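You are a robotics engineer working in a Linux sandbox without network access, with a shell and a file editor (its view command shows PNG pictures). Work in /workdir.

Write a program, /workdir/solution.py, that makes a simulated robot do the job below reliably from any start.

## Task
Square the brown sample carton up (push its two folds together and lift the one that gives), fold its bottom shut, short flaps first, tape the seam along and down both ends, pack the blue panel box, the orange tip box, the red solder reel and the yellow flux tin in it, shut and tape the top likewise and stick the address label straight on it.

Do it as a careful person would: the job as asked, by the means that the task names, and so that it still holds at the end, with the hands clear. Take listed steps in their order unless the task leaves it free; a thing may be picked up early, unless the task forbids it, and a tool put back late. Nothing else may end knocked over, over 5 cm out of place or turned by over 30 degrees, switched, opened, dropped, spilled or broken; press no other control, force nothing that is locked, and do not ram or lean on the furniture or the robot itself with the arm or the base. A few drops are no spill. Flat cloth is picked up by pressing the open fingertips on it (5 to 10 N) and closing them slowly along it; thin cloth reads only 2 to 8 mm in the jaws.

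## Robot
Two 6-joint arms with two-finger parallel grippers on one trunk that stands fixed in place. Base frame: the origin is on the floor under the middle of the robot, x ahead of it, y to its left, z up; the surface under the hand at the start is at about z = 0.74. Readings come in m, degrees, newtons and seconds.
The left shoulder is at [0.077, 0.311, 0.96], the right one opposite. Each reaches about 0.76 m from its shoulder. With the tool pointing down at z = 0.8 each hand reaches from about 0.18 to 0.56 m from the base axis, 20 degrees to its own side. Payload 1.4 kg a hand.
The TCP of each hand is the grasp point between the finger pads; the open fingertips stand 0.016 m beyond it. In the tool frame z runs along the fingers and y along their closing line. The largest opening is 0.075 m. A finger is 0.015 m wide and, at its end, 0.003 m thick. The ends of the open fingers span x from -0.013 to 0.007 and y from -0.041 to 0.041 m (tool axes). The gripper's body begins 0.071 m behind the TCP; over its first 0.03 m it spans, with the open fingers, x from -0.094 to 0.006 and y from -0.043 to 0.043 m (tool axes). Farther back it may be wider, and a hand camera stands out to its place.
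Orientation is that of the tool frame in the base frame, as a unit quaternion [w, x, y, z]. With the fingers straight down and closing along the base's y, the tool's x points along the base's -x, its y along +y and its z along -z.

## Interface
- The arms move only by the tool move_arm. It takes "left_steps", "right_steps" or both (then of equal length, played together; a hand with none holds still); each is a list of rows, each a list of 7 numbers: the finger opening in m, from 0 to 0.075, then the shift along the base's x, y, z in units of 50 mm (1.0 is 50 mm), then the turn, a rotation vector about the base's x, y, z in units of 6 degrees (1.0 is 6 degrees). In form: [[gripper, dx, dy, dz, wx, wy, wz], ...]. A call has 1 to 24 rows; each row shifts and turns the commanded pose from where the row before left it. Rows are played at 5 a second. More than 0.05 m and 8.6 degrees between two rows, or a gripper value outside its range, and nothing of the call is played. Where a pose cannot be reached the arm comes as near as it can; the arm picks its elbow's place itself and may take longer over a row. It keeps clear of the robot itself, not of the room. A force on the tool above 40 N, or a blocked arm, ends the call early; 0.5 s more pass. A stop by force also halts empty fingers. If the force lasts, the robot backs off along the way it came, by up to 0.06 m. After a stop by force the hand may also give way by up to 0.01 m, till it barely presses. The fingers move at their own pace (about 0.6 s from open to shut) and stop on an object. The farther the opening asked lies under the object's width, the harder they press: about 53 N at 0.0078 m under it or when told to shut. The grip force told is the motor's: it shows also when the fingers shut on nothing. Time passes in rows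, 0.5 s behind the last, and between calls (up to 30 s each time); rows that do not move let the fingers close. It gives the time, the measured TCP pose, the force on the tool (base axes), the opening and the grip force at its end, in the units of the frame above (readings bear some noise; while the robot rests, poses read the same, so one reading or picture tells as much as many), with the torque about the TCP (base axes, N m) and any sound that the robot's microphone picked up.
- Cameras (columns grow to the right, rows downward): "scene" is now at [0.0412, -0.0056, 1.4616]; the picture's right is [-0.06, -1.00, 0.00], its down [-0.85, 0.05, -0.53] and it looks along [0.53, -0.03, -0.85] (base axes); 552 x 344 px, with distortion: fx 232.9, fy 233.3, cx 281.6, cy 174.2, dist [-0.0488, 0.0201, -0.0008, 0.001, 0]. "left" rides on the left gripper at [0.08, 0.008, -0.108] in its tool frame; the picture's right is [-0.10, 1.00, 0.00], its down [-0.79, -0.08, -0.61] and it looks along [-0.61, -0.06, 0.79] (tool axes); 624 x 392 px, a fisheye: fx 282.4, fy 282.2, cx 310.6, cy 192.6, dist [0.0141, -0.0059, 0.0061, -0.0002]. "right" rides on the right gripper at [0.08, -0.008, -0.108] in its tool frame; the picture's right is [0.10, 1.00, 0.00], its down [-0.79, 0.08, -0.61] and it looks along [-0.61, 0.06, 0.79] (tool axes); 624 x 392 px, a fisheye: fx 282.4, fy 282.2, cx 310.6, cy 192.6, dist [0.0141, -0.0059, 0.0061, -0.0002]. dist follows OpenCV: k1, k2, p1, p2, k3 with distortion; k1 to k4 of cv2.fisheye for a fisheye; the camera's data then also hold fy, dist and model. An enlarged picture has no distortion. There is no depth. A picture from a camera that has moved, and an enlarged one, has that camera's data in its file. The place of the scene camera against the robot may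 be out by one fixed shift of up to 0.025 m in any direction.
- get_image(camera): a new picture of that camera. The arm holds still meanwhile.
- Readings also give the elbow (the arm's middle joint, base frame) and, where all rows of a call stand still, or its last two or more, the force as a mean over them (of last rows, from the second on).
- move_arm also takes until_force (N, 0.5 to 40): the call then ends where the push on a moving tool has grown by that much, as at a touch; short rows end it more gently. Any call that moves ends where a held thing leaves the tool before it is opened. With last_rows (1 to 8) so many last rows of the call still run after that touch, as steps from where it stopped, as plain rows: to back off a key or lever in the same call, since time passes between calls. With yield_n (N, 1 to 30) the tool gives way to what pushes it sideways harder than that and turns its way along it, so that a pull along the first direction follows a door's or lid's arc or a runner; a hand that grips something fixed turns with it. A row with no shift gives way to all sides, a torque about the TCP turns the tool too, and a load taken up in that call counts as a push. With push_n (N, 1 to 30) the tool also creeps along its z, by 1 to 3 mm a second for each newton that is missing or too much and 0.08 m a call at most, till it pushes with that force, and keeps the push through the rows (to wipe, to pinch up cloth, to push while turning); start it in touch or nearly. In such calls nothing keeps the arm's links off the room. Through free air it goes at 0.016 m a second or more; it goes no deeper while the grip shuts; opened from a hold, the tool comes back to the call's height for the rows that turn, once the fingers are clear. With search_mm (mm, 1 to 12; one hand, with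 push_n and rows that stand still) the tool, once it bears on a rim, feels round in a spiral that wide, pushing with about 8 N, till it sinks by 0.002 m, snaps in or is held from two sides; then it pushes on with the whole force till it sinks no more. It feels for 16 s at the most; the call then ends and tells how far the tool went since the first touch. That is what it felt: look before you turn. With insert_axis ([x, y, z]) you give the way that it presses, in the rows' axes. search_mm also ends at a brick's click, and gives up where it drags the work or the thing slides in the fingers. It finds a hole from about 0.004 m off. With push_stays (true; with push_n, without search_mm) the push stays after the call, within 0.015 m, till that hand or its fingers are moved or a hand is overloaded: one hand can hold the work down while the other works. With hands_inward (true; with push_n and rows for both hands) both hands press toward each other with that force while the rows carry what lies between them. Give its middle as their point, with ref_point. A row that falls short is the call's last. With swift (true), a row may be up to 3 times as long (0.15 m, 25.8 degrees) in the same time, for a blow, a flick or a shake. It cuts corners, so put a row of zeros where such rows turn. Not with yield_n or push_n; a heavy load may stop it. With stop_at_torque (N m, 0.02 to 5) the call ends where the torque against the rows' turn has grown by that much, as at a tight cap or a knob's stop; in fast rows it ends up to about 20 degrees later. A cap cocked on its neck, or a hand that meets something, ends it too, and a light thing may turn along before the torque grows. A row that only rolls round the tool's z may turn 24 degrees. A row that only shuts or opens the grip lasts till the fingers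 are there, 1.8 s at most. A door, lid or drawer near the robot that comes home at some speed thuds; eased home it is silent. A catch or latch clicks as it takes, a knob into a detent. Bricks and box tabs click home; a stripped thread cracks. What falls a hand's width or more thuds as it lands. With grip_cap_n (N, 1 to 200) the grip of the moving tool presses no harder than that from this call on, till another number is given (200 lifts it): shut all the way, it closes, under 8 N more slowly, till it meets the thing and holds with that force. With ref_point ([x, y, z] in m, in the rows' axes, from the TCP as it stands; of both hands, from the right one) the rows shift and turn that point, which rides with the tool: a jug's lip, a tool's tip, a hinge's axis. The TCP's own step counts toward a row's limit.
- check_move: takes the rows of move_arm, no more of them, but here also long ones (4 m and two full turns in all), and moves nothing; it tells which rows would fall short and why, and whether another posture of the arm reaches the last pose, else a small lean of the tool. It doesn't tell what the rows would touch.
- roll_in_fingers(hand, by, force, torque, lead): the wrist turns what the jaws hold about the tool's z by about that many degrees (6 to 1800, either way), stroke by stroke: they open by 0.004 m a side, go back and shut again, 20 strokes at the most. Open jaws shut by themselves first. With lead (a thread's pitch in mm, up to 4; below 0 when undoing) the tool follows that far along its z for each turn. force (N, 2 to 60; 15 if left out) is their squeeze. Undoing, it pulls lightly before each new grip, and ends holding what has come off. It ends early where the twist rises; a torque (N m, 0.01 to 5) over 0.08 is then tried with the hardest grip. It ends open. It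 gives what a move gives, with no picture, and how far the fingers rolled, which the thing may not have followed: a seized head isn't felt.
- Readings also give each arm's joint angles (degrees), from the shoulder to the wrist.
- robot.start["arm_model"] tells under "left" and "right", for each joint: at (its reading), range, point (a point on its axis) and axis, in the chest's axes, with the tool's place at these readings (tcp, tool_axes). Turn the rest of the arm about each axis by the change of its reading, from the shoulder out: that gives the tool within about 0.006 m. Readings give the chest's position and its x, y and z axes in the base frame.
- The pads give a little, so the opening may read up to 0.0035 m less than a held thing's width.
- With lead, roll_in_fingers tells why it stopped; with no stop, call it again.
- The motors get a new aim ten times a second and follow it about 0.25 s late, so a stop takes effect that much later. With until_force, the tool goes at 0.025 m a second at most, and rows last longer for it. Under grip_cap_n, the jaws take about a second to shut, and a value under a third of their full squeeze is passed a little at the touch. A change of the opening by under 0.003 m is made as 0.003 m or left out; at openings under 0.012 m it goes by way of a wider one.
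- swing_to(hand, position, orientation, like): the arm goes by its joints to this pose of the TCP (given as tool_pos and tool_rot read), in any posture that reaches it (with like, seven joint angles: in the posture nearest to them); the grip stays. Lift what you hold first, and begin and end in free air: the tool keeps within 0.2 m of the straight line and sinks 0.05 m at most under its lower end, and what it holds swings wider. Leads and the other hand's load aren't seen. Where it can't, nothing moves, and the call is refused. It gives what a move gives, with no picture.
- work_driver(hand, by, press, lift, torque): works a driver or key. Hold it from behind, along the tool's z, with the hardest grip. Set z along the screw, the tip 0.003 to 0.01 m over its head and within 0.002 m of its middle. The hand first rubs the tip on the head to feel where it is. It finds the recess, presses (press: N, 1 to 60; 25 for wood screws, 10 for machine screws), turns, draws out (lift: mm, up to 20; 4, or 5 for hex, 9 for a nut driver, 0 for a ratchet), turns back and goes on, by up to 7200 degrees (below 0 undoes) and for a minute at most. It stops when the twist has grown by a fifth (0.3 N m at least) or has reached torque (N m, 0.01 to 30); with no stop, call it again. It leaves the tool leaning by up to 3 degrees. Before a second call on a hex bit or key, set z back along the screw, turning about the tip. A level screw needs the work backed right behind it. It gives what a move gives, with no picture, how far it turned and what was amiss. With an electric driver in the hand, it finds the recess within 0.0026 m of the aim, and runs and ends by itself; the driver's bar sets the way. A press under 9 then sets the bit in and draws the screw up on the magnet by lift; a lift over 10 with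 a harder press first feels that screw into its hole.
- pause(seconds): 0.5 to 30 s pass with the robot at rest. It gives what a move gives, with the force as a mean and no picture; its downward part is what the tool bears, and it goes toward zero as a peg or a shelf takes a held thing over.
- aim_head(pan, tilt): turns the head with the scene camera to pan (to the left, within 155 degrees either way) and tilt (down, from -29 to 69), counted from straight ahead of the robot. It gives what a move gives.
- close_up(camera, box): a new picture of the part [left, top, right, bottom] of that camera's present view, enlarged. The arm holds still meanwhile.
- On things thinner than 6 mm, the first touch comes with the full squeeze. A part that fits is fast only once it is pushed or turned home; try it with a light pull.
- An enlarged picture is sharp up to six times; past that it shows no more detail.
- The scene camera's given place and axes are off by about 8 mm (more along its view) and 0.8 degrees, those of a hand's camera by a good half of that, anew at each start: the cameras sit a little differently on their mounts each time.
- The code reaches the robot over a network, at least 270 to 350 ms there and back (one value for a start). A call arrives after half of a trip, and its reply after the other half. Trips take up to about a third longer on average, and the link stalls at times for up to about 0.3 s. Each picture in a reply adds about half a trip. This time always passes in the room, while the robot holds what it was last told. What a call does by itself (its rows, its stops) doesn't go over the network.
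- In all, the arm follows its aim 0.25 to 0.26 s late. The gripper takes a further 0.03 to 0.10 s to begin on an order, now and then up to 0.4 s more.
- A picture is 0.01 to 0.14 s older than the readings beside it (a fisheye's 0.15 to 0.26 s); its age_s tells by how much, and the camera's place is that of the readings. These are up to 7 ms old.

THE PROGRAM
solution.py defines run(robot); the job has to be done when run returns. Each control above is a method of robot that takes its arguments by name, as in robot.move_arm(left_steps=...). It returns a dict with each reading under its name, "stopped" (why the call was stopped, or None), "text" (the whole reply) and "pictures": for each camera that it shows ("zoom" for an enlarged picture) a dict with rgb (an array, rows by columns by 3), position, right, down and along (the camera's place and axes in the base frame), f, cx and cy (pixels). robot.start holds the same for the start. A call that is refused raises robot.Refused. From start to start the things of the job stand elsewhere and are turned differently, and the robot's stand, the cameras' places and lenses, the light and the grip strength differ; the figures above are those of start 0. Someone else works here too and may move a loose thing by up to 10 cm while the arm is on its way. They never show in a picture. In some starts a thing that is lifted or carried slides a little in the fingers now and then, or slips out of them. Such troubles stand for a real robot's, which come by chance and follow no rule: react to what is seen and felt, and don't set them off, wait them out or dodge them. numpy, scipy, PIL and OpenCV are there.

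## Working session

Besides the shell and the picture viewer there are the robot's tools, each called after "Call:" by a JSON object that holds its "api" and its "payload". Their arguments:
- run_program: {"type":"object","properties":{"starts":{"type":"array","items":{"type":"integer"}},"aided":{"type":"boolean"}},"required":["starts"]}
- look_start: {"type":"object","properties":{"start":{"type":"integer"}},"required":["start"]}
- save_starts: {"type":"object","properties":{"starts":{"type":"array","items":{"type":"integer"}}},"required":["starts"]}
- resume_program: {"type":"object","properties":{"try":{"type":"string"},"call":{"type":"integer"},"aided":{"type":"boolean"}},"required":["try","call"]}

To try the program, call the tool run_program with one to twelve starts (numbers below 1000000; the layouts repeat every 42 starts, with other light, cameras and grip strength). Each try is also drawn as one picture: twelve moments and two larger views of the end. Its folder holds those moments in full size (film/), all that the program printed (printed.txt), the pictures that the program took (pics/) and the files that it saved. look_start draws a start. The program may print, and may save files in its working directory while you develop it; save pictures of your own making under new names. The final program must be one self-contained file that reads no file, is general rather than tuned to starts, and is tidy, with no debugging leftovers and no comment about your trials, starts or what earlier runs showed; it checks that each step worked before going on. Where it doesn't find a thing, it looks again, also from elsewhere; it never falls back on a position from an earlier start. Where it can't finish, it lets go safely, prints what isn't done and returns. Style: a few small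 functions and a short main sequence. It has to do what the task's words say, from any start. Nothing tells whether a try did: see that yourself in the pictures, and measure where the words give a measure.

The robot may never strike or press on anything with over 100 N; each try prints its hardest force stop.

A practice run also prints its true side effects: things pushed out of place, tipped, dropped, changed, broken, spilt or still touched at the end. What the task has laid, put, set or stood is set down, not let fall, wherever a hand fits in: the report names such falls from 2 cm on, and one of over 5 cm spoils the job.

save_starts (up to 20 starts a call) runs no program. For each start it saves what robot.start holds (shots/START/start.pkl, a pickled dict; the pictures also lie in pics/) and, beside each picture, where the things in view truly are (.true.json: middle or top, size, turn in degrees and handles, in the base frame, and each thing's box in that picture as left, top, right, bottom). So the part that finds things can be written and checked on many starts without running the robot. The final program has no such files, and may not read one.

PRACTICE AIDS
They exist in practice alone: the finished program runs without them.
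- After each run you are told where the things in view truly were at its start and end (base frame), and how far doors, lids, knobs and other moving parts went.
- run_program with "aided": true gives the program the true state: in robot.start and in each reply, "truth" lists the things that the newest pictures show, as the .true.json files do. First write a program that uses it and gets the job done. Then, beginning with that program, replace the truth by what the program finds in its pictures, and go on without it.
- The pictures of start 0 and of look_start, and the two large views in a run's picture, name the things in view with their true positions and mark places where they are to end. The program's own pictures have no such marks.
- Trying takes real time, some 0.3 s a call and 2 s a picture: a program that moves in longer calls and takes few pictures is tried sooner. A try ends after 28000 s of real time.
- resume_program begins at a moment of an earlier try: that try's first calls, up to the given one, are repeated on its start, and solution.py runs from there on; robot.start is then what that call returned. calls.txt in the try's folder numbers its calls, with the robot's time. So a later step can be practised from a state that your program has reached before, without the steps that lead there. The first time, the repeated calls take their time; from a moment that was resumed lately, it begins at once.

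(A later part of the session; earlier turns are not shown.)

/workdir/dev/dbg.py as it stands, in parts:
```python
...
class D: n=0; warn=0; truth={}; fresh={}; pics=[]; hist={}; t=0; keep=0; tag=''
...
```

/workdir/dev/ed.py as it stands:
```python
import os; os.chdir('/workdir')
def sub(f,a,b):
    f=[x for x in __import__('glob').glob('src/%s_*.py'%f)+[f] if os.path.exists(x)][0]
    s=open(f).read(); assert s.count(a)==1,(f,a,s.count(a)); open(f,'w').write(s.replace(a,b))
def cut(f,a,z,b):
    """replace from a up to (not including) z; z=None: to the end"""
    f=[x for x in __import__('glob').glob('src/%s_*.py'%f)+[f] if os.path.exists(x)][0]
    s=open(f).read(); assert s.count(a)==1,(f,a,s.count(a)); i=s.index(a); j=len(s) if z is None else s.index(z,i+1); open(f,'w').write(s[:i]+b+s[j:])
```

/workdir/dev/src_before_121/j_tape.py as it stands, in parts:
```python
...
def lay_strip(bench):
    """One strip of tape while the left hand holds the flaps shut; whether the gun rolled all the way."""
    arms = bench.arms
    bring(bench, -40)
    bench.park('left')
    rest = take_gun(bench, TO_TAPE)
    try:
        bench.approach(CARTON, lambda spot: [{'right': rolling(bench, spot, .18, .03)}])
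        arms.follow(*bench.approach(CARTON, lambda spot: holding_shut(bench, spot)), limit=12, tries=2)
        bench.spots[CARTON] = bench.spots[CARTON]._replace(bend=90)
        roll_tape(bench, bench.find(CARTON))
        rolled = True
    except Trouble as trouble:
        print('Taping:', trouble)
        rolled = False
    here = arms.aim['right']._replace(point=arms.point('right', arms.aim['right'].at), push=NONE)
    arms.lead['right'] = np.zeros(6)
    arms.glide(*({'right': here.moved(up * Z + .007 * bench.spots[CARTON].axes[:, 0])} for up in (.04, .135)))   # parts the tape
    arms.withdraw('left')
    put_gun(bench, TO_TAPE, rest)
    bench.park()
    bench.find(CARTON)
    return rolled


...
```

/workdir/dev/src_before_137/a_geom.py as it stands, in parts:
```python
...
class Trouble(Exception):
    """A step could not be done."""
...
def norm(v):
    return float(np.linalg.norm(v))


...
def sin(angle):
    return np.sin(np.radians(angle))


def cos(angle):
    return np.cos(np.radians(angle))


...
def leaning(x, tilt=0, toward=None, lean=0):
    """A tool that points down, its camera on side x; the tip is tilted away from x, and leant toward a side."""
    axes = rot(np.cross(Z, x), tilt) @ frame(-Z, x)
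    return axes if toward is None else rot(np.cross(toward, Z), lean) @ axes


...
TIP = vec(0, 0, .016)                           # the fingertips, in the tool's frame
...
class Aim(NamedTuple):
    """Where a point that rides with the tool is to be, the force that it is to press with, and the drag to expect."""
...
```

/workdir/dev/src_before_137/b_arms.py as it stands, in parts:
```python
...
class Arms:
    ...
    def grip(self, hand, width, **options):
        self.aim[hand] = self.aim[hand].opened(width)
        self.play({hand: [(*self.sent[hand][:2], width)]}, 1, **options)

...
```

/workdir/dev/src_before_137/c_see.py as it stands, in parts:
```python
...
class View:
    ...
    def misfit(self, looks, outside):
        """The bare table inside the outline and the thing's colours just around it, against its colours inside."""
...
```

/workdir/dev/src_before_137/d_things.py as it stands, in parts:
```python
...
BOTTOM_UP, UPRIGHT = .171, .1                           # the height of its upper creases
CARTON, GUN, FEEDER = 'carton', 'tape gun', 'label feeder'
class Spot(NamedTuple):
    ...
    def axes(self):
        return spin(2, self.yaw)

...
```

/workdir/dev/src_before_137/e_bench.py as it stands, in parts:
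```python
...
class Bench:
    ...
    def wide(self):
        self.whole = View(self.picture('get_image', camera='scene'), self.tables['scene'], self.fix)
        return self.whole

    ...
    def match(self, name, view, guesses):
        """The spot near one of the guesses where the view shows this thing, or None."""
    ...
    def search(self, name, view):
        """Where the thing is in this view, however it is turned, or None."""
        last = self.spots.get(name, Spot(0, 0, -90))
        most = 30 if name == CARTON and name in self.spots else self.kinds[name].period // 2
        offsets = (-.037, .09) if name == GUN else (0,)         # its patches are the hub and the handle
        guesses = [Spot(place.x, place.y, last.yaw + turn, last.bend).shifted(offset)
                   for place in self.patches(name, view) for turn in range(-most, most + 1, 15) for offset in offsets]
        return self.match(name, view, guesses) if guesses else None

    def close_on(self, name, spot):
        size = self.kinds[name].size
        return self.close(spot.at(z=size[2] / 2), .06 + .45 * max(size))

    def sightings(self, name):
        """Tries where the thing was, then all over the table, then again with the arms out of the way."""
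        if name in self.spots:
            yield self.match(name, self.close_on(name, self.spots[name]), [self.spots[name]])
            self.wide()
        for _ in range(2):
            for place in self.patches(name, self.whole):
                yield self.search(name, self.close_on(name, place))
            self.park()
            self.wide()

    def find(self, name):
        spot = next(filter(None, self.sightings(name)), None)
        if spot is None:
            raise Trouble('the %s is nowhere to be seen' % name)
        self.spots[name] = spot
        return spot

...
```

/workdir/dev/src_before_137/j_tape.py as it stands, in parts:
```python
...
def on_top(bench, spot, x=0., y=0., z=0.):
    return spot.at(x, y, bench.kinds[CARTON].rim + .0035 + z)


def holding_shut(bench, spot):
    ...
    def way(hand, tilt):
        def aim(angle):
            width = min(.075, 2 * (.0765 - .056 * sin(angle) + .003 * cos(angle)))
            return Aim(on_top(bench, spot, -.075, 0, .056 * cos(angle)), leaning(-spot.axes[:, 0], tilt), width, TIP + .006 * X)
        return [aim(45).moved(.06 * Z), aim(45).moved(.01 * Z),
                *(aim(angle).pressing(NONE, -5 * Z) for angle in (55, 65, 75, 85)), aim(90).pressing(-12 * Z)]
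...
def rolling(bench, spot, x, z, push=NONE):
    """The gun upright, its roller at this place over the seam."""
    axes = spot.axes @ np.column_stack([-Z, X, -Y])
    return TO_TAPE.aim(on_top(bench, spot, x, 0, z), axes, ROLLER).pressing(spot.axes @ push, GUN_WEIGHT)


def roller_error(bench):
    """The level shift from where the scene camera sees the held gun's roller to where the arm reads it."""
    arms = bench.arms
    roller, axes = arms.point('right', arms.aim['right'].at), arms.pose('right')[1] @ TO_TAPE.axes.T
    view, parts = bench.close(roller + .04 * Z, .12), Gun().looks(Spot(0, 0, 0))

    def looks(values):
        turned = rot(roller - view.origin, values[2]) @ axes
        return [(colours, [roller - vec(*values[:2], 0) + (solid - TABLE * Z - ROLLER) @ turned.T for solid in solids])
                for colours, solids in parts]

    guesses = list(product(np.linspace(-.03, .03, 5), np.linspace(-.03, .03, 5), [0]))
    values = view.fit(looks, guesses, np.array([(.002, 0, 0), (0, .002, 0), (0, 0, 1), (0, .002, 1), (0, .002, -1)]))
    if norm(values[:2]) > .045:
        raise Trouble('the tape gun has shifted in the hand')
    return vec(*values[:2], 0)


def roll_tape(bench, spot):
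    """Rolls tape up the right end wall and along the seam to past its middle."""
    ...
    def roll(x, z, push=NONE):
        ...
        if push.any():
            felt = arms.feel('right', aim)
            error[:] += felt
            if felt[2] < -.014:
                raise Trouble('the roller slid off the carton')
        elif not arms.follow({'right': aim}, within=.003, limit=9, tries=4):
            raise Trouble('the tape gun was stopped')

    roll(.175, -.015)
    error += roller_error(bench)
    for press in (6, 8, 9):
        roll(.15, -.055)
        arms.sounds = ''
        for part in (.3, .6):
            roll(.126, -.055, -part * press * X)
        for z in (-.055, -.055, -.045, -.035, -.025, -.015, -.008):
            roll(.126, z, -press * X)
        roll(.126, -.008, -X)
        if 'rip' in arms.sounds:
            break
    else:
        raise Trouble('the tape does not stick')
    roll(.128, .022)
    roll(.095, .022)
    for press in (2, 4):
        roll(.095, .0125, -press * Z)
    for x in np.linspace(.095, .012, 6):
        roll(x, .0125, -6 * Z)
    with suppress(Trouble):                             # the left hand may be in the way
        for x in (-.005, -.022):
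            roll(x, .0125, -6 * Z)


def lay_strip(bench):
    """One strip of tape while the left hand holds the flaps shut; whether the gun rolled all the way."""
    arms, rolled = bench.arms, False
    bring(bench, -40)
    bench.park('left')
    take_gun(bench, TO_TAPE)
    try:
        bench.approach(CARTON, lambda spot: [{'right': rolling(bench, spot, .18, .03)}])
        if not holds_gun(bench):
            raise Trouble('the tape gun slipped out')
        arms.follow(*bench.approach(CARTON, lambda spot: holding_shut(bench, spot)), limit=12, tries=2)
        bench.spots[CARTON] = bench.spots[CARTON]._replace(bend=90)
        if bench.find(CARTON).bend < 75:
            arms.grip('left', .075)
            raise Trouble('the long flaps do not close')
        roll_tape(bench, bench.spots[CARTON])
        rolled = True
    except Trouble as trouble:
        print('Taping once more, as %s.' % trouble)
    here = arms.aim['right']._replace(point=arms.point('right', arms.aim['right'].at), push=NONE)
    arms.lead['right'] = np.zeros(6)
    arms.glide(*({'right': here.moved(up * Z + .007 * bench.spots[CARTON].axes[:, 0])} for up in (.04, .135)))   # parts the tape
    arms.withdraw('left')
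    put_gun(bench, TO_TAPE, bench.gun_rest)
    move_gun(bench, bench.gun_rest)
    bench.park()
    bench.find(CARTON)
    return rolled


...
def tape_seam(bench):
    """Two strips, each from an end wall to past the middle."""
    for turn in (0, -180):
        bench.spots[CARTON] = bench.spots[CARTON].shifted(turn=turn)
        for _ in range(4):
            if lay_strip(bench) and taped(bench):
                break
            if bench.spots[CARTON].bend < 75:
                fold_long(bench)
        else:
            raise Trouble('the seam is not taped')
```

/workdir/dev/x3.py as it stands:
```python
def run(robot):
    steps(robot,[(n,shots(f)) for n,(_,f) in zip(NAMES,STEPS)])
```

View /workdir/view/t.png

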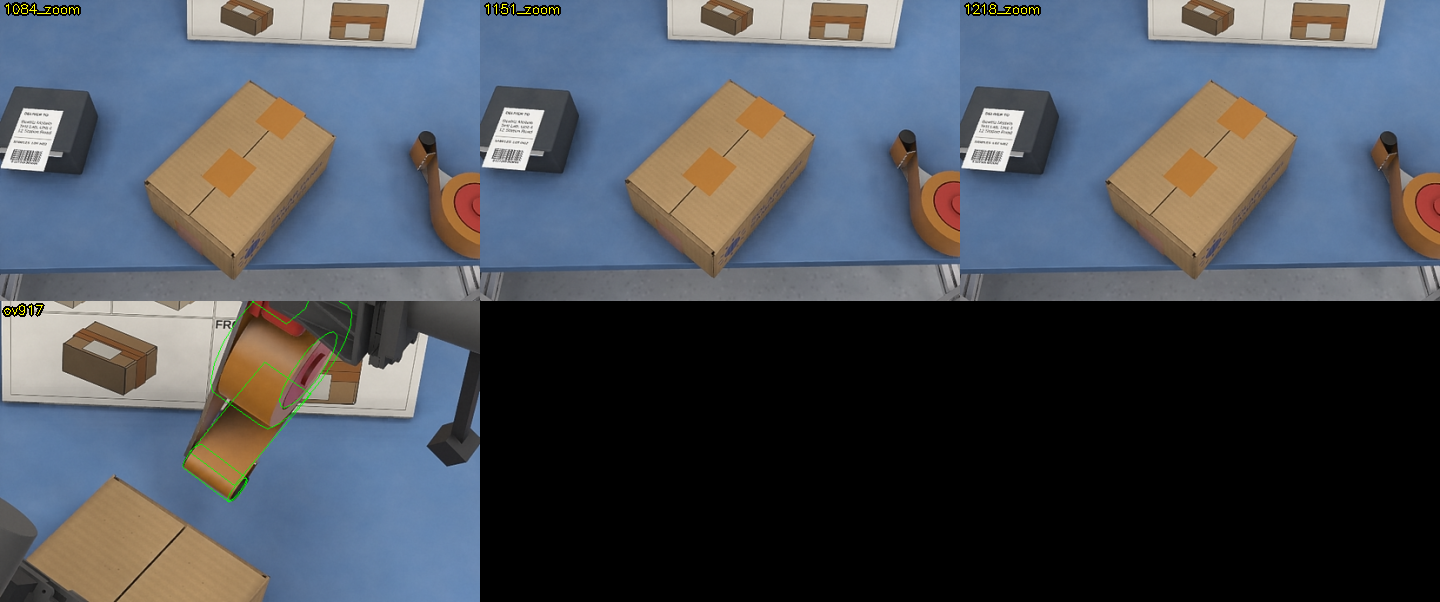

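```bash
cd /workdir; cat > /tmp/e.py <<'E'
exec(open('/workdir/dev/ed.py').read())
sub('j',"""            width = min(.075, 2 * (.0765 - .056 * sin(angle) + .003 * cos(angle)))
            return Aim(on_top(bench, spot, -.075, 0, .056 * cos(angle)), leaning(-spot.axes[:, 0], tilt), width, TIP + .006 * X)
""","""            width = np.clip(2 * (.0765 - .056 * sin(angle) + .003 * cos(angle)), .058, .075)    # well clear of the seam
            return Aim(on_top(bench, spot, -.078, 0, .056 * cos(angle)), leaning(-spot.axes[:, 0], tilt), width, TIP + .006 * X)
""")
sub('j',"""    guesses = list(product(np.linspace(-.03, .03, 5), np.linspace(-.03, .03, 5), [0]))
""","""    guesses = list(product(np.linspace(-.045, .045, 7), np.linspace(-.045, .045, 7), [0]))
""")
sub('j',"norm(values[:2]) > .045","norm(values[:2]) > .07")
sub('j',"""    roll(.175, -.015)
    error += roller_error(bench)
""","""    roll(.19, .01)
    error += roller_error(bench)
    roll(.16, -.02)
""")
sub('j',"""    for x in np.linspace(.095, .012, 6):
        roll(x, .0125, -6 * Z)
    with suppress(Trouble):                             # the left hand may be in the way
        for x in (-.005, -.022):
            roll(x, .0125, -6 * Z)
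""","""    with suppress(Trouble):                             # the left hand may be in the way toward the end
        for x in np.linspace(.095, -.022, 8):
            roll(x, .0125, -6 * Z)
""")
sub('j',"rolling(bench, spot, .18, .03)","rolling(bench, spot, .195, .04)")
sub('j',"""        if bench.find(CARTON).bend < 75:
            arms.grip('left', .075)
            raise Trouble('the long flaps do not close')
        roll_tape(bench, bench.spots[CARTON])
""","""        roll_tape(bench, bench.find(CARTON))
""")
sub('j',"""            if bench.spots[CARTON].bend < 75:
""","""            if bench.spots[CARTON].bend < 45:
""")
sub('e',"""        most = 30 if name == CARTON and name in self.spots else self.kinds[name].period // 2
""","""        alike = name == CARTON and name in self.spots and not isinstance(self.kinds[name], Standing)    # when turned far
        most = 30 if alike else self.kinds[name].period // 2
""")
sub('e',"""            yield self.match(name, self.close_on(name, self.spots[name]), [self.spots[name]])
            self.wide()
""","""            spot = self.match(name, self.close_on(name, self.spots[name]), [self.spots[name]])
            if spot and (misfit := self.misfit(name, spot)) > .08 and (other := self.search(name, self.detail)):
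                spot = other if self.misfit(name, other) < misfit - .05 else spot
            yield spot
            self.wide()
""")
E
python3 /tmp/e.py; cat src/k_pack.py
```

```text
# ---------------------------------------------------------------- packing

GRASP = TIP - vec(.003, 0, .012)                        # where the middle of a held item is
# How far past the carton's middle each item goes, and the tool's tilt there. The tall box keeps clear of the flaps' arcs.
SLOTS = {'blue panel box': (.014, 6), 'red solder reel': (.068, 24), 'yellow flux tin': (.068, 24),
         'orange tip box': (.04, 15)}


def packing_list(bench):
    """Each item with its hand and its row in the carton: 1 is the far one, -1 the near one."""
    from_left = sorted(SLOTS, key=lambda name: -bench.spots[name].y)
    return [(name, hand, row) for hand, names in zip(SIDE, (from_left[:2], from_left[2:]))
            for name, row in zip(sorted(names, key=list(SLOTS).index), (1, -1))]


def grasping(hand, name, spot, obstacles):
    """The easiest stages from above the item to around it, and their score."""
    def way(hand, turn, more, lean):
        x = heading(spot.yaw + turn) if kind.period else spin(2, turn) @ -out
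        aim = Aim(spot.at(z=.02 + lean / 4000), leaning(x, SLOTS[name][1] + more, out, lean), min(.075, kind.size[1] + .03), GRASP)
        return [aim.moved(.06 * (Z - aim.axes[:, 2])), aim.moved(.022 * (Z - aim.axes[:, 2])), aim]

    kind, out = ITEMS[name], outward(hand, spot.at())
    return either(way, obstacles, (0, 180) if kind.period else (0, 25, -25, 50, -50, 80, -80),
                  (0, 10, -10, 20, -20), (0, 8, 400 * kind.size[2]), hands=[hand])


def bring_within_reach(bench, hand, name):
    """Drags the item till the hand can take it."""
    def ease(spot):
        return np.clip(grasping(hand, name, spot, bench.obstacles(name))[1], -.3, .8)

    def worth(shift):
        end = spot._replace(x=spot.x + shift[0], y=spot.y + shift[1])
        room = bench.room(spot.at(z=.01) + np.outer((.4, .7, 1), shift), name) - kind.size[0] / 2
        return ease(end) - shift @ outward(hand, spot.at()) - 2 * norm(shift) - 9 * (room < .005 or not bench.holds(end))

    kind = ITEMS[name]
    for _ in range(3):
        spot = bench.spots[name]
        if ease(spot) > .4:
            return
        shift = max((length * heading(way) for length in (.04, .07, .11) for way in range(0, 360, 30)), key=worth)
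        drag(bench, name, vec(0, 0, kind.size[2]) - .005 * unit(shift) @ spot.axes, shift, 6)


def carried(aim, start, end):
    """The aim, moved along with a thing that goes from one spot to another."""
    turn = end.axes @ start.axes.T
    return aim._replace(point=end.at() + turn @ (aim.point - start.at()), axes=turn @ aim.axes)


def holds_item(bench, hand):
    return bench.arms.width(hand) > .015


def pick(bench, hand, name):
    """Lifts the item. Returns where it lay, and the hand's aims on the way down to it."""
    arms = bench.arms
    for _ in range(5):
        bench.park()
        bench.find(name)
        bring_within_reach(bench, hand, name)
        spot = bench.spots[name]
        above, near, at = (stage[hand] for stage in grasping(hand, name, spot, bench.obstacles(name))[0])
        bench.go({hand: above})
        arms.follow({hand: near}, within=.003)
        seen = bench.match(name, bench.from_hand(hand), [spot])
        if seen and seen.apart(spot) < .045:
            across = unit(at.axes[:, 1] * vec(1, 1, 0))
            between = Spot(*(spot.at() + across * (across @ (seen.at() - spot.at())))[:2], seen.yaw)
            arms.follow(*({hand: carried(aim, spot, between)} for aim in (near, at)), within=.003, limit=6, tries=2)
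            arms.grip(hand, 0, grip_cap_n=25)
            arms.wait(1)
            if holds_item(bench, hand):
                arms.load[hand] = np.r_[GRASP, ITEMS[name].size[0] / 2][None]
                arms.glide({hand: at.moved(.08 * Z).opened(0)})
                del bench.spots[name]
                return spot, [above, near, at]
        arms.let_go(hand, .075)
    raise Trouble('the %s cannot be gripped' % name)


def set_down(bench, hand, aims):
    """Lowers the held item through the aims till it rests, and comes back the same way. False if it was lost."""
    arms = bench.arms
    *way, last = ({hand: aim.opened(0)} for aim in aims)
    bench.go(way[0])
    held = holds_item(bench, hand) and arms.follow(*way, tries=2, limit=7)
    if held:
        arms.glide({hand: last[hand].pressing(-3 * Z)}, step=.005)
    held = held and holds_item(bench, hand)
    width = min(.075, arms.width(hand) + .012)
    arms.let_go(hand, width, .03)
    arms.grip(hand, width, grip_cap_n=200)
    del arms.load[hand]
    arms.glide(*({hand: stage[hand].opened(width)} for stage in way[1::-1]))
    return held


def clear_behind(bench):
    """Moves aside the items that the carton would hide or shield at its work spot."""
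    def ease(spot):
        sight = beads(spot.at(), bench.whole.origin, ITEMS[name].size[1] / 2, 40)
        seen = .5 + min(box.gap(sight).min() for box in carton) / .1
        return min(seen, grasping(hand, name, spot, bench.obstacles(name, CARTON) + carton)[1], .8)

    def worth(goal):
        reach = comfort(hand, [carried(aim, start, goal) for aim in aims], bench.obstacles()).min()
        return min(ease(goal), reach) + 3 * min(bench.room(goal.at(z=.01)[None]), .1) - .5 * norm(goal.at() - start.at())

    for name, hand, _ in packing_list(bench):
        carton = Standing(UPRIGHT, 'short').boxes(work_spot(bench, -90)._replace(bend=-45))
        if abs(bench.spots[name].y) < .2 and ease(bench.spots[name]) < .4:
            start, aims = pick(bench, hand, name)
            goals = [Spot(x, y, start.yaw + angle_of(*outward(hand, vec(x, y, 0))[:2]) - angle_of(*outward(hand, start.at())[:2]))
                     for x in np.arange(.3, .7, .04) for y in SIDE[hand] * np.arange(.14, .52, .04)]
            goal = max(filter(bench.holds, goals), key=worth)
            set_down(bench, hand, [carried(aim, start, goal) for aim in aims])
            bench.spots[name] = goal
            bench.park()
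            bench.find(name)


def placing(bench, hand, name, row, spot):
    """The stages from above the carton to its floor."""
    def way(hand, more_tilt, more_lean):
        def aim(height, early, across):
            axes = leaning(side.axes[:, 0], tilt + early * more_tilt, away, 9 * row * across + early * more_lean)
            return Aim(side.at(-past, 0, height) + .028 * row * across * away, axes, 0., GRASP)
        return [aim(.225, 1, 0), aim(.13, .6, 0), aim(.08, .15, .7), aim(.045, 0, 1), aim(.026, 0, 1)]

    side, (past, tilt) = facing(spot, hand), SLOTS[name]
    away = -SIDE[hand] * side.axes[:, 1]
    return way(hand, *easiest(hand, way, bench.obstacles(CARTON), (0, 12, 24), (10, 18, 26))[0])


def lies_in_carton(bench, hand, name):
    """Whether the camera of the hand above the carton sees the item's colour in it."""
    view = bench.from_hand(hand)
    return view.share([bench.spots[CARTON].block(LENGTH, WIDTH, .04).corners()], ITEMS[name].colour.split()[0]) > .01


def pack(bench):
    splay(bench)
    for name, hand, row in packing_list(bench):
        for _ in range(3):
            spot, _ = pick(bench, hand, name)
            above, *aims = placing(bench, hand, name, row, bench.spots[CARTON])
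            bench.go({hand: above})
            done = set_down(bench, hand, placing(bench, hand, name, row, bench.find(CARTON)))
            if lies_in_carton(bench, hand, name) or done:
                break
            bench.spots[name] = spot
        else:
            raise Trouble('the %s is not in the carton' % name)
    bench.park()
    bench.find(CARTON)
```

```bash
cd /workdir; cat >> dev/x3.py <<'E'
_rt2=roll_tape
def roll_tape(b,s):
    D.rollv=2 if b.kinds[CARTON].rim==UPRIGHT else 1
    return _rt2(b,s)
E
dev/mk dev/dbg.py dev/x3.py
```

```text
02:03:17
```

Call:
{"api": "run_program", "payload": {"starts": [2,12,16,19,42,43,45,46,47,50,51,53], "aided": true}}

```text
start 2: the program ran to its end; ended at 1419 s after 770 calls; force stops 4, the hardest at 51 N; side effects: none; picture: runs/140_start2/film.png
truly, at the start (base frame, m): blue panel box middle [0.688, 0.23, 0.759], turned 129.0 degrees; brown sample carton inside top [0.448, 0.078, 0.818], turned -108.0 degrees; orange tip box middle [0.605, -0.501, 0.752], turned 126.0 degrees; red solder reel middle [0.488, 0.402, 0.756], turned -18.0 degrees; yellow flux tin middle [0.416, -0.482, 0.755], turned -78.0 degrees; address label middle [0.445, 0.285, 0.815], turned -96.0 degrees; label feeder middle [0.477, 0.282, 0.777], turned -96.0 degrees; brown sample carton left bottom flap middle [0.42, 0.124, 0.748], turned to 0.0 degrees (shut 90.0, open 0.0); brown sample carton front bottom flap middle [0.406, 0.091, 0.742], turned to 0.0 degrees (shut 90.0, open 0.0); brown sample carton back bottom flap middle [0.36, -0.052, 0.751], turned to 0.0 degrees (shut 90.0, open 0.0); brown sample carton left wall middle [0.499, 0.099, 0.748], turned to 2.0 degrees (shut 90.0, open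 0.0); brown sample carton back wall middle [0.443, -0.078, 0.751], turned to 178.0 degrees (shut 90.0, open 0.0); brown sample carton left top flap middle [0.577, 0.074, 0.748], turned to 0.0 degrees (shut 90.0, open 0.0); brown sample carton front top flap middle [0.57, 0.039, 0.742], turned to 0.0 degrees (shut 90.0, open 0.0); brown sample carton back top flap middle [0.525, -0.104, 0.751], turned to 0.0 degrees (shut 90.0, open 0.0); red tape gun middle [0.469, -0.306, 0.769], turned 10.0 degrees
truly, at the end (base frame, m): brown sample carton middle [0.519, -0.181, 0.79], turned 27.0 degrees; blue panel box middle [0.688, 0.23, 0.759], turned 129.0 degrees; brown sample carton inside top [0.554, -0.25, 0.748], turned 27.0 degrees; orange tip box middle [0.605, -0.501, 0.752], turned 126.0 degrees; red solder reel middle [0.488, 0.402, 0.756], turned -18.0 degrees; yellow flux tin middle [0.416, -0.482, 0.755], turned -78.0 degrees; address label middle [0.445, 0.285, 0.815], turned -96.0 degrees; brown sample carton front top flap middle [0.519, -0.181, 0.876], turned to -0.0 degrees (shut 90.0, open 0.0); brown sample carton right top flap middle [0.656, -0.198, 0.873], turned to 0.9 degrees (shut 90.0, open 0.0); brown sample carton left top flap middle [0.456, -0.299, 0.873], turned to -1.3 degrees (shut 90.0, open 0.0); brown sample carton back top flap middle [0.594, -0.316, 0.877], turned to -1.2 degrees (shut 90.0, open 0.0); brown sample carton front bottom flap middle [0.536, -0.216, 0.742], turned to 90.0 degrees (shut 90.0, open 0.0); brown sample carton right wall middle [0.656, -0.198, 0.79], turned to 87.4 degrees (shut 90.0, open 0.0); brown sample carton left wall middle [0.457, -0.299, 0.79], turned to 87.4 degrees (shut 90.0, open 0.0); brown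 sample carton right bottom flap middle [0.623, -0.217, 0.746], turned to 89.7 degrees (shut 90.0, open 0.0); brown sample carton left bottom flap middle [0.49, -0.28, 0.748], turned to 93.3 degrees (shut 90.0, open 0.0)
truly, parts that move: brown sample carton left bottom flap turns from 90 (shut) to 0 (open) degrees: 0 at the start, 0 to 158.4 on the way, 93.3 at the end; brown sample carton front bottom flap turns from 90 (shut) to 0 (open) degrees: 0 at the start, -10.1 to 90.5 on the way, 90 at the end; brown sample carton back bottom flap turns from 90 (shut) to 0 (open) degrees: 0 at the start, -13.1 to 90.4 on the way, 89.9 at the end; brown sample carton left wall turns from 90 (shut) to 0 (open) degrees: 2 at the start, 2 to 130.9 on the way, 87.4 at the end; brown sample carton back wall turns from 90 (shut) to 0 (open) degrees: 178 at the start, 49.1 to 178 on the way, 92.6 at the end; brown sample carton left top flap turns from 90 (shut) to 0 (open) degrees: 0 at the start, -1.9 to 0.1 on the way, -1.3 at the end; brown sample carton front top flap turns from 90 (shut) to 0 (open) degrees: 0 at the start, -7.5 to 13.3 on the way, -0 at the end; brown sample carton back top flap turns from 90 (shut) to 0 (open) degrees: 0 at the start, -2.1 to 9.3 on the way, -1.2 at the end

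start 12: the program ran to its end; ended at 2998 s after 1623 calls; force stops 0; side effects: none; picture: runs/140_start12/film.png
truly, at the start (base frame, m): brown sample carton middle [0.431, 0.034, 0.742], turned -100.0 degrees; blue panel box middle [0.435, 0.209, 0.759], turned 14.0 degrees; brown sample carton inside top [0.389, 0.041, 0.818], turned -100.0 degrees; orange tip box middle [0.538, -0.502, 0.752], turned -149.0 degrees; red solder reel middle [0.443, 0.361, 0.756], turned 28.0 degrees; yellow flux tin middle [0.625, -0.233, 0.755], turned -123.0 degrees; address label middle [0.238, 0.247, 0.815], turned -80.0 degrees; red tape gun middle [0.369, -0.306, 0.769], turned 10.0 degrees; label feeder middle [0.271, 0.253, 0.777], turned -80.0 degrees; brown sample carton right bottom flap middle [0.318, -0.134, 0.744], turned to -0.0 degrees (shut 90.0, open 0.0); brown sample carton right wall middle [0.4, -0.148, 0.744], turned to 2.0 degrees (shut 90.0, open 0.0); brown sample carton back bottom flap middle [0.32, -0.099, 0.751], turned to 0.0 degrees (shut 90.0, open 0.0); brown sample carton back wall middle [0.405, -0.114, 0.751], turned to 178.0 degrees (shut 90.0, open 0.0); brown sample carton back top flap middle [0.491, -0.128, 0.751], turned to 0.0 degrees (shut 90.0, open 0.0)
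truly, at the end (base frame, m): brown sample carton middle [0.44, 0.025, 0.79], turned -44.0 degrees; blue panel box middle [0.362, -0.05, 0.764], turned 135.0 degrees; brown sample carton inside top [0.387, -0.03, 0.748], turned -44.0 degrees; orange tip box middle [0.426, -0.033, 0.759], turned 131.0 degrees; red solder reel middle [0.359, 0.036, 0.763], turned 154.0 degrees; yellow flux tin middle [0.41, -0.093, 0.762], turned 140.0 degrees; address label middle [0.361, -0.052, 0.84], turned -132.0 degrees; red tape gun middle [0.377, -0.303, 0.769], turned 7.0 degrees; label feeder middle [0.28, 0.195, 0.777], turned -51.0 degrees; brown sample carton back wall middle [0.334, -0.086, 0.79], turned to 90.1 degrees (shut 90.0, open 0.0); brown sample carton back top flap middle [0.36, -0.058, 0.838], turned to 90.0 degrees (shut 90.0, open 0.0); brown sample carton right top flap middle [0.44, -0.081, 0.834], turned to 89.7 degrees (shut 90.0, open 0.0); brown sample carton right wall middle [0.467, -0.108, 0.79], turned to 89.9 degrees (shut 90.0, open 0.0); brown sample carton left wall middle [0.306, 0.047, 0.79], turned to 89.9 degrees (shut 90.0, open 0.0); brown sample carton left top flap middle [0.334, 0.021, 0.834], turned to 89.7 degrees (shut 90.0, open 0.0); brown sample carton back bottom flap middle [0.36, -0.058, 0.742], turned to 90.0 degrees (shut 90.0, open 0.0)
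truly, parts that move: brown sample carton right bottom flap turns from 90 (shut) to 0 (open) degrees: -0 at the start, -0 to 165.6 on the way, 89.7 at the end; brown sample carton right wall turns from 90 (shut) to 0 (open) degrees: 2 at the start, 2 to 135 on the way, 89.9 at the end; brown sample carton back bottom flap turns from 90 (shut) to 0 (open) degrees: 0 at the start, -3 to 90.6 on the way, 90 at the end; brown sample carton back wall turns from 90 (shut) to 0 (open) degrees: 178 at the start, 45 to 178 on the way, 90.1 at the end; brown sample carton back top flap turns from 90 (shut) to 0 (open) degrees: 0 at the start, -1.7 to 90.3 on the way, 90 at the end; brown sample carton left bottom flap turns from 90 (shut) to 0 (open) degrees: 0 at the start, 0 to 158.5 on the way, 89.7 at the end; brown sample carton front top flap turns from 90 (shut) to 0 (open) degrees: 0 at the start, -1.2 to 90.3 on the way, 90 at the end; brown sample carton left top flap turns from 90 (shut) to 0 (open) degrees: 0 at the start, -20.8 to 135.2 on the way, 89.7 at the end
Taping once more, as the roller slid off the carton.

start 16: the program ran to its end; ended at 708 s after 369 calls; force stops 0; side effects: none; picture: runs/140_start16/film.png
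truly, at the start (base frame, m): blue panel box middle [0.52, 0.406, 0.759], turned 112.0 degrees; brown sample carton inside top [0.368, 0.097, 0.818], turned -96.0 degrees; orange tip box middle [0.492, -0.497, 0.752], turned -71.0 degrees; red solder reel middle [0.402, 0.45, 0.756], turned 134.0 degrees; yellow flux tin middle [0.322, -0.463, 0.755], turned -26.0 degrees; address label middle [0.281, 0.327, 0.815], turned -92.0 degrees; brown sample carton left bottom flap middle [0.331, 0.136, 0.748], turned to 0.0 degrees (shut 90.0, open 0.0); red tape gun middle [0.369, -0.256, 0.769], turned 10.0 degrees; brown sample carton front bottom flap middle [0.324, 0.102, 0.742], turned to 0.0 degrees (shut 90.0, open 0.0); label feeder middle [0.314, 0.326, 0.777], turned -92.0 degrees; brown sample carton left wall middle [0.413, 0.127, 0.748], turned to 2.0 degrees (shut 90.0, open 0.0); brown sample carton back bottom flap middle [0.307, -0.047, 0.751], turned to 0.0 degrees (shut 90.0, open 0.0); brown sample carton left top flap middle [0.495, 0.118, 0.748], turned to 0.0 degrees (shut 90.0, open 0.0); brown sample carton front top flap middle [0.495, 0.083, 0.742], turned to 0.0 degrees (shut 90.0, open 0.0); brown sample carton back wall middle [0.393, -0.057, 0.751], turned to 178.0 degrees (shut 90.0, open 0.0); brown sample carton right bottom flap middle [0.307, -0.083, 0.744], turned to -0.0 degrees (shut 90.0, open 0.0)
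truly, at the end (base frame, m): brown sample carton middle [0.433, 0.037, 0.864], turned 144.0 degrees; blue panel box middle [0.52, 0.406, 0.759], turned 112.0 degrees; brown sample carton inside top [0.388, -0.026, 0.906], turned 144.0 degrees; orange tip box middle [0.492, -0.497, 0.752], turned -71.0 degrees; red solder reel middle [0.402, 0.45, 0.756], turned 134.0 degrees; yellow flux tin middle [0.322, -0.463, 0.755], turned -26.0 degrees; address label middle [0.281, 0.327, 0.815], turned -92.0 degrees; red tape gun middle [0.259, -0.376, 0.769], turned 50.0 degrees; label feeder middle [0.314, 0.326, 0.777], turned -92.0 degrees; brown sample carton back wall middle [0.338, -0.084, 0.864], turned to 92.6 degrees (shut 90.0, open 0.0); brown sample carton back top flap middle [0.338, -0.084, 0.778], turned to 0.1 degrees (shut 90.0, open 0.0); brown sample carton right wall middle [0.294, 0.041, 0.864], turned to 87.4 degrees (shut 90.0, open 0.0); brown sample carton right bottom flap middle [0.324, 0.018, 0.908], turned to 89.9 degrees (shut 90.0, open 0.0); brown sample carton back bottom flap middle [0.36, -0.053, 0.912], turned to 90.0 degrees (shut 90.0, open 0.0); brown sample carton left wall middle [0.476, -0.089, 0.864], turned to 87.4 degrees (shut 90.0, open 0.0); brown sample carton right top flap middle [0.294, 0.042, 0.782], turned to 0.0 degrees (shut 90.0, open 0.0)
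truly, parts that move: brown sample carton left bottom flap turns from 90 (shut) to 0 (open) degrees: 0 at the start, 0 to 142.7 on the way, 89.9 at the end; brown sample carton front bottom flap turns from 90 (shut) to 0 (open) degrees: 0 at the start, 0 to 90.3 on the way, 90.2 at the end; brown sample carton left wall turns from 90 (shut) to 0 (open) degrees: 2 at the start, 2 to 135 on the way, 87.4 at the end; brown sample carton back bottom flap turns from 90 (shut) to 0 (open) degrees: 0 at the start, -3.3 to 90.3 on the way, 90 at the end; brown sample carton left top flap turns from 90 (shut) to 0 (open) degrees: 0 at the start, 0 to 3.6 on the way, 0.9 at the end; brown sample carton front top flap turns from 90 (shut) to 0 (open) degrees: 0 at the start, -0.4 to 1.4 on the way, 0.4 at the end; brown sample carton back wall turns from 90 (shut) to 0 (open) degrees: 178 at the start, 45 to 178 on the way, 92.6 at the end; brown sample carton right bottom flap turns from 90 (shut) to 0 (open) degrees: -0 at the start, -0 to 145.6 on the way, 89.9 at the end

start 19: the program ran to its end; ended at 416 s after 201 calls; force stops 1, the hardest at 42 N; side effects: so carton right is still touched; picture: runs/140_start19/film.png
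truly, at the start (base frame, m): brown sample carton middle [0.315, 0.086, 0.742], turned -87.0 degrees; blue panel box middle [0.452, 0.382, 0.759], turned -2.0 degrees; brown sample carton inside top [0.273, 0.083, 0.818], turned -87.0 degrees; orange tip box middle [0.612, -0.425, 0.752], turned -87.0 degrees; red solder reel middle [0.562, 0.427, 0.756], turned -39.0 degrees; yellow flux tin middle [0.624, -0.252, 0.755], turned 19.0 degrees; address label middle [0.296, 0.338, 0.815], turned -98.0 degrees; brown sample carton back bottom flap middle [0.238, -0.069, 0.751], turned to 0.0 degrees (shut 90.0, open 0.0); brown sample carton back wall middle [0.324, -0.064, 0.751], turned to 178.0 degrees (shut 90.0, open 0.0); label feeder middle [0.329, 0.334, 0.777], turned -98.0 degrees; brown sample carton front bottom flap middle [0.229, 0.081, 0.742], turned to 0.0 degrees (shut 90.0, open 0.0); brown sample carton back top flap middle [0.41, -0.058, 0.751], turned to 0.0 degrees (shut 90.0, open 0.0); brown sample carton left bottom flap middle [0.231, 0.116, 0.748], turned to 0.0 degrees (shut 90.0, open 0.0); brown sample carton left wall middle [0.313, 0.121, 0.748], turned to 2.0 degrees (shut 90.0, open 0.0); brown sample carton front top flap middle [0.401, 0.091, 0.742], turned to 0.0 degrees (shut 90.0, open 0.0); brown sample carton left top flap middle [0.395, 0.126, 0.748], turned to 0.0 degrees (shut 90.0, open 0.0)
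truly, at the end (base frame, m): brown sample carton middle [0.257, -0.302, 0.864], turned -87.0 degrees; blue panel box middle [0.452, 0.382, 0.759], turned -2.0 degrees; brown sample carton inside top [0.333, -0.297, 0.906], turned -87.0 degrees; orange tip box middle [0.612, -0.425, 0.752], turned -87.0 degrees; red solder reel middle [0.562, 0.427, 0.756], turned -39.0 degrees; yellow flux tin middle [0.624, -0.252, 0.755], turned 19.0 degrees; address label middle [0.296, 0.338, 0.815], turned -98.0 degrees; brown sample carton right wall middle [0.34, -0.416, 0.864], turned to 84.8 degrees (shut 90.0, open 0.0); brown sample carton right bottom flap middle [0.34, -0.392, 0.938], turned to 39.1 degrees (shut 90.0, open 0.0); brown sample carton left wall middle [0.327, -0.192, 0.864], turned to 84.8 degrees (shut 90.0, open 0.0); brown sample carton left bottom flap middle [0.327, -0.208, 0.943], turned to 24.1 degrees (shut 90.0, open 0.0); brown sample carton right top flap middle [0.339, -0.415, 0.782], turned to 1.4 degrees (shut 90.0, open 0.0); brown sample carton left top flap middle [0.327, -0.193, 0.782], turned to 1.0 degrees (shut 90.0, open 0.0); brown sample carton back wall middle [0.41, -0.306, 0.864], turned to 95.2 degrees (shut 90.0, open 0.0); brown sample carton back bottom flap middle [0.411, -0.306, 0.95], turned to -1.5 degrees (shut 90.0, open 0.0); brown sample carton front bottom flap middle [0.256, -0.302, 0.95], turned to -0.3 degrees (shut 90.0, open 0.0)
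truly, parts that move: brown sample carton back bottom flap turns from 90 (shut) to 0 (open) degrees: 0 at the start, -4.3 to 1.7 on the way, -1.5 at the end; brown sample carton back wall turns from 90 (shut) to 0 (open) degrees: 178 at the start, 45 to 178 on the way, 95.2 at the end; brown sample carton front bottom flap turns from 90 (shut) to 0 (open) degrees: 0 at the start, -0.7 to 0.9 on the way, -0.3 at the end; brown sample carton back top flap turns from 90 (shut) to 0 (open) degrees: 0 at the start, 0 to 2.5 on the way, 1.2 at the end; brown sample carton left bottom flap turns from 90 (shut) to 0 (open) degrees: 0 at the start, 0 to 48.6 on the way, 24.1 at the end; brown sample carton left wall turns from 90 (shut) to 0 (open) degrees: 2 at the start, 2 to 135 on the way, 84.8 at the end; brown sample carton front top flap turns from 90 (shut) to 0 (open) degrees: 0 at the start, 0 to 0.1 on the way, 0.1 at the end; brown sample carton left top flap turns from 90 (shut) to 0 (open) degrees: 0 at the start, 0 to 2.3 on the way, 1 at the end

start 42: the program ran to its end; ended at 2127 s after 1123 calls; force stops 0; side effects: so label is still touched; picture: runs/140_start42/film.png
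truly, at the start (base frame, m): blue panel box middle [0.605, 0.133, 0.759], turned -42.0 degrees; brown sample carton inside top [0.341, 0.041, 0.818], turned -84.0 degrees; orange tip box middle [0.675, -0.425, 0.752], turned 100.0 degrees; red solder reel middle [0.546, 0.259, 0.756], turned 84.0 degrees; yellow flux tin middle [0.498, -0.507, 0.755], turned 174.0 degrees; address label middle [0.324, 0.3, 0.815], turned -103.0 degrees; brown sample carton left bottom flap middle [0.297, 0.071, 0.748], turned to 0.0 degrees (shut 90.0, open 0.0); label feeder middle [0.356, 0.293, 0.777], turned -103.0 degrees; brown sample carton left wall middle [0.379, 0.08, 0.748], turned to 2.0 degrees (shut 90.0, open 0.0); brown sample carton front bottom flap middle [0.297, 0.036, 0.742], turned to 0.0 degrees (shut 90.0, open 0.0); brown sample carton left top flap middle [0.461, 0.088, 0.748], turned to 0.0 degrees (shut 90.0, open 0.0); red tape gun middle [0.419, -0.306, 0.769], turned 10.0 degrees; brown sample carton front top flap middle [0.469, 0.054, 0.742], turned to 0.0 degrees (shut 90.0, open 0.0); brown sample carton back bottom flap middle [0.313, -0.113, 0.751], turned to 0.0 degrees (shut 90.0, open 0.0); brown sample carton back wall middle [0.399, -0.104, 0.751], turned to 178.0 degrees (shut 90.0, open 0.0); brown sample carton right bottom flap middle [0.32, -0.148, 0.744], turned to -0.0 degrees (shut 90.0, open 0.0)
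truly, at the end (base frame, m): brown sample carton middle [0.432, 0.04, 0.79], turned -34.0 degrees; blue panel box middle [0.372, -0.048, 0.766], turned 140.0 degrees; brown sample carton inside top [0.389, -0.024, 0.748], turned -34.0 degrees; orange tip box middle [0.437, -0.024, 0.759], turned 147.0 degrees; red solder reel middle [0.352, 0.034, 0.763], turned -122.0 degrees; yellow flux tin middle [0.432, -0.084, 0.762], turned 164.0 degrees; address label middle [0.251, 0.402, 0.984], turned -160.0 degrees; red tape gun middle [0.289, -0.528, 0.769], turned 51.0 degrees; label feeder middle [0.356, 0.293, 0.777], turned -103.0 degrees; brown sample carton back wall middle [0.347, -0.088, 0.79], turned to 89.9 degrees (shut 90.0, open 0.0); brown sample carton back top flap middle [0.368, -0.056, 0.838], turned to 90.1 degrees (shut 90.0, open 0.0); brown sample carton left wall middle [0.296, 0.038, 0.79], turned to 90.1 degrees (shut 90.0, open 0.0); brown sample carton right top flap middle [0.451, -0.064, 0.834], turned to 89.8 degrees (shut 90.0, open 0.0); brown sample carton left top flap middle [0.328, 0.017, 0.834], turned to 89.8 degrees (shut 90.0, open 0.0); brown sample carton right wall middle [0.482, -0.085, 0.79], turned to 90.1 degrees (shut 90.0, open 0.0); brown sample carton back bottom flap middle [0.368, -0.056, 0.742], turned to 90.0 degrees (shut 90.0, open 0.0)
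truly, parts that move: brown sample carton left bottom flap turns from 90 (shut) to 0 (open) degrees: 0 at the start, 0 to 156.2 on the way, 89.7 at the end; brown sample carton left wall turns from 90 (shut) to 0 (open) degrees: 2 at the start, 2 to 135 on the way, 90.1 at the end; brown sample carton front bottom flap turns from 90 (shut) to 0 (open) degrees: 0 at the start, -1.5 to 90.5 on the way, 90 at the end; brown sample carton left top flap turns from 90 (shut) to 0 (open) degrees: 0 at the start, -75.4 to 134.4 on the way, 89.8 at the end; brown sample carton front top flap turns from 90 (shut) to 0 (open) degrees: 0 at the start, -0.9 to 90.3 on the way, 89.9 at the end; brown sample carton back bottom flap turns from 90 (shut) to 0 (open) degrees: 0 at the start, -5.3 to 90.4 on the way, 90 at the end; brown sample carton back wall turns from 90 (shut) to 0 (open) degrees: 178 at the start, 45 to 178 on the way, 89.9 at the end; brown sample carton right bottom flap turns from 90 (shut) to 0 (open) degrees: -0 at the start, -0 to 148.8 on the way, 89.7 at the end
Taping once more, as the tape gun slipped out.

start 43: the program ran to its end; ended at 1573 s after 789 calls; force stops 1, the hardest at 40 N; side effects: none; picture: runs/140_start43/film.png
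truly, at the start (base frame, m): blue panel box middle [0.692, 0.183, 0.759], turned -10.0 degrees; brown sample carton inside top [0.463, 0.144, 0.818], turned -92.0 degrees; orange tip box middle [0.599, -0.431, 0.752], turned -138.0 degrees; red solder reel middle [0.619, 0.311, 0.756], turned 157.0 degrees; yellow flux tin middle [0.443, -0.392, 0.755], turned 170.0 degrees; address label middle [0.448, 0.335, 0.815], turned -90.0 degrees; brown sample carton left bottom flap middle [0.424, 0.18, 0.748], turned to 0.0 degrees (shut 90.0, open 0.0); label feeder middle [0.481, 0.335, 0.777], turned -90.0 degrees; brown sample carton front bottom flap middle [0.419, 0.145, 0.742], turned to 0.0 degrees (shut 90.0, open 0.0); brown sample carton left wall middle [0.506, 0.178, 0.748], turned to 2.0 degrees (shut 90.0, open 0.0); brown sample carton left top flap middle [0.589, 0.175, 0.748], turned to 0.0 degrees (shut 90.0, open 0.0); brown sample carton back bottom flap middle [0.414, -0.005, 0.751], turned to 0.0 degrees (shut 90.0, open 0.0); brown sample carton front top flap middle [0.592, 0.14, 0.742], turned to 0.0 degrees (shut 90.0, open 0.0); brown sample carton back wall middle [0.501, -0.007, 0.751], turned to 178.0 degrees (shut 90.0, open 0.0); brown sample carton right bottom flap middle [0.417, -0.04, 0.744], turned to -0.0 degrees (shut 90.0, open 0.0); brown sample carton right wall middle [0.5, -0.043, 0.744], turned to 2.0 degrees (shut 90.0, open 0.0)
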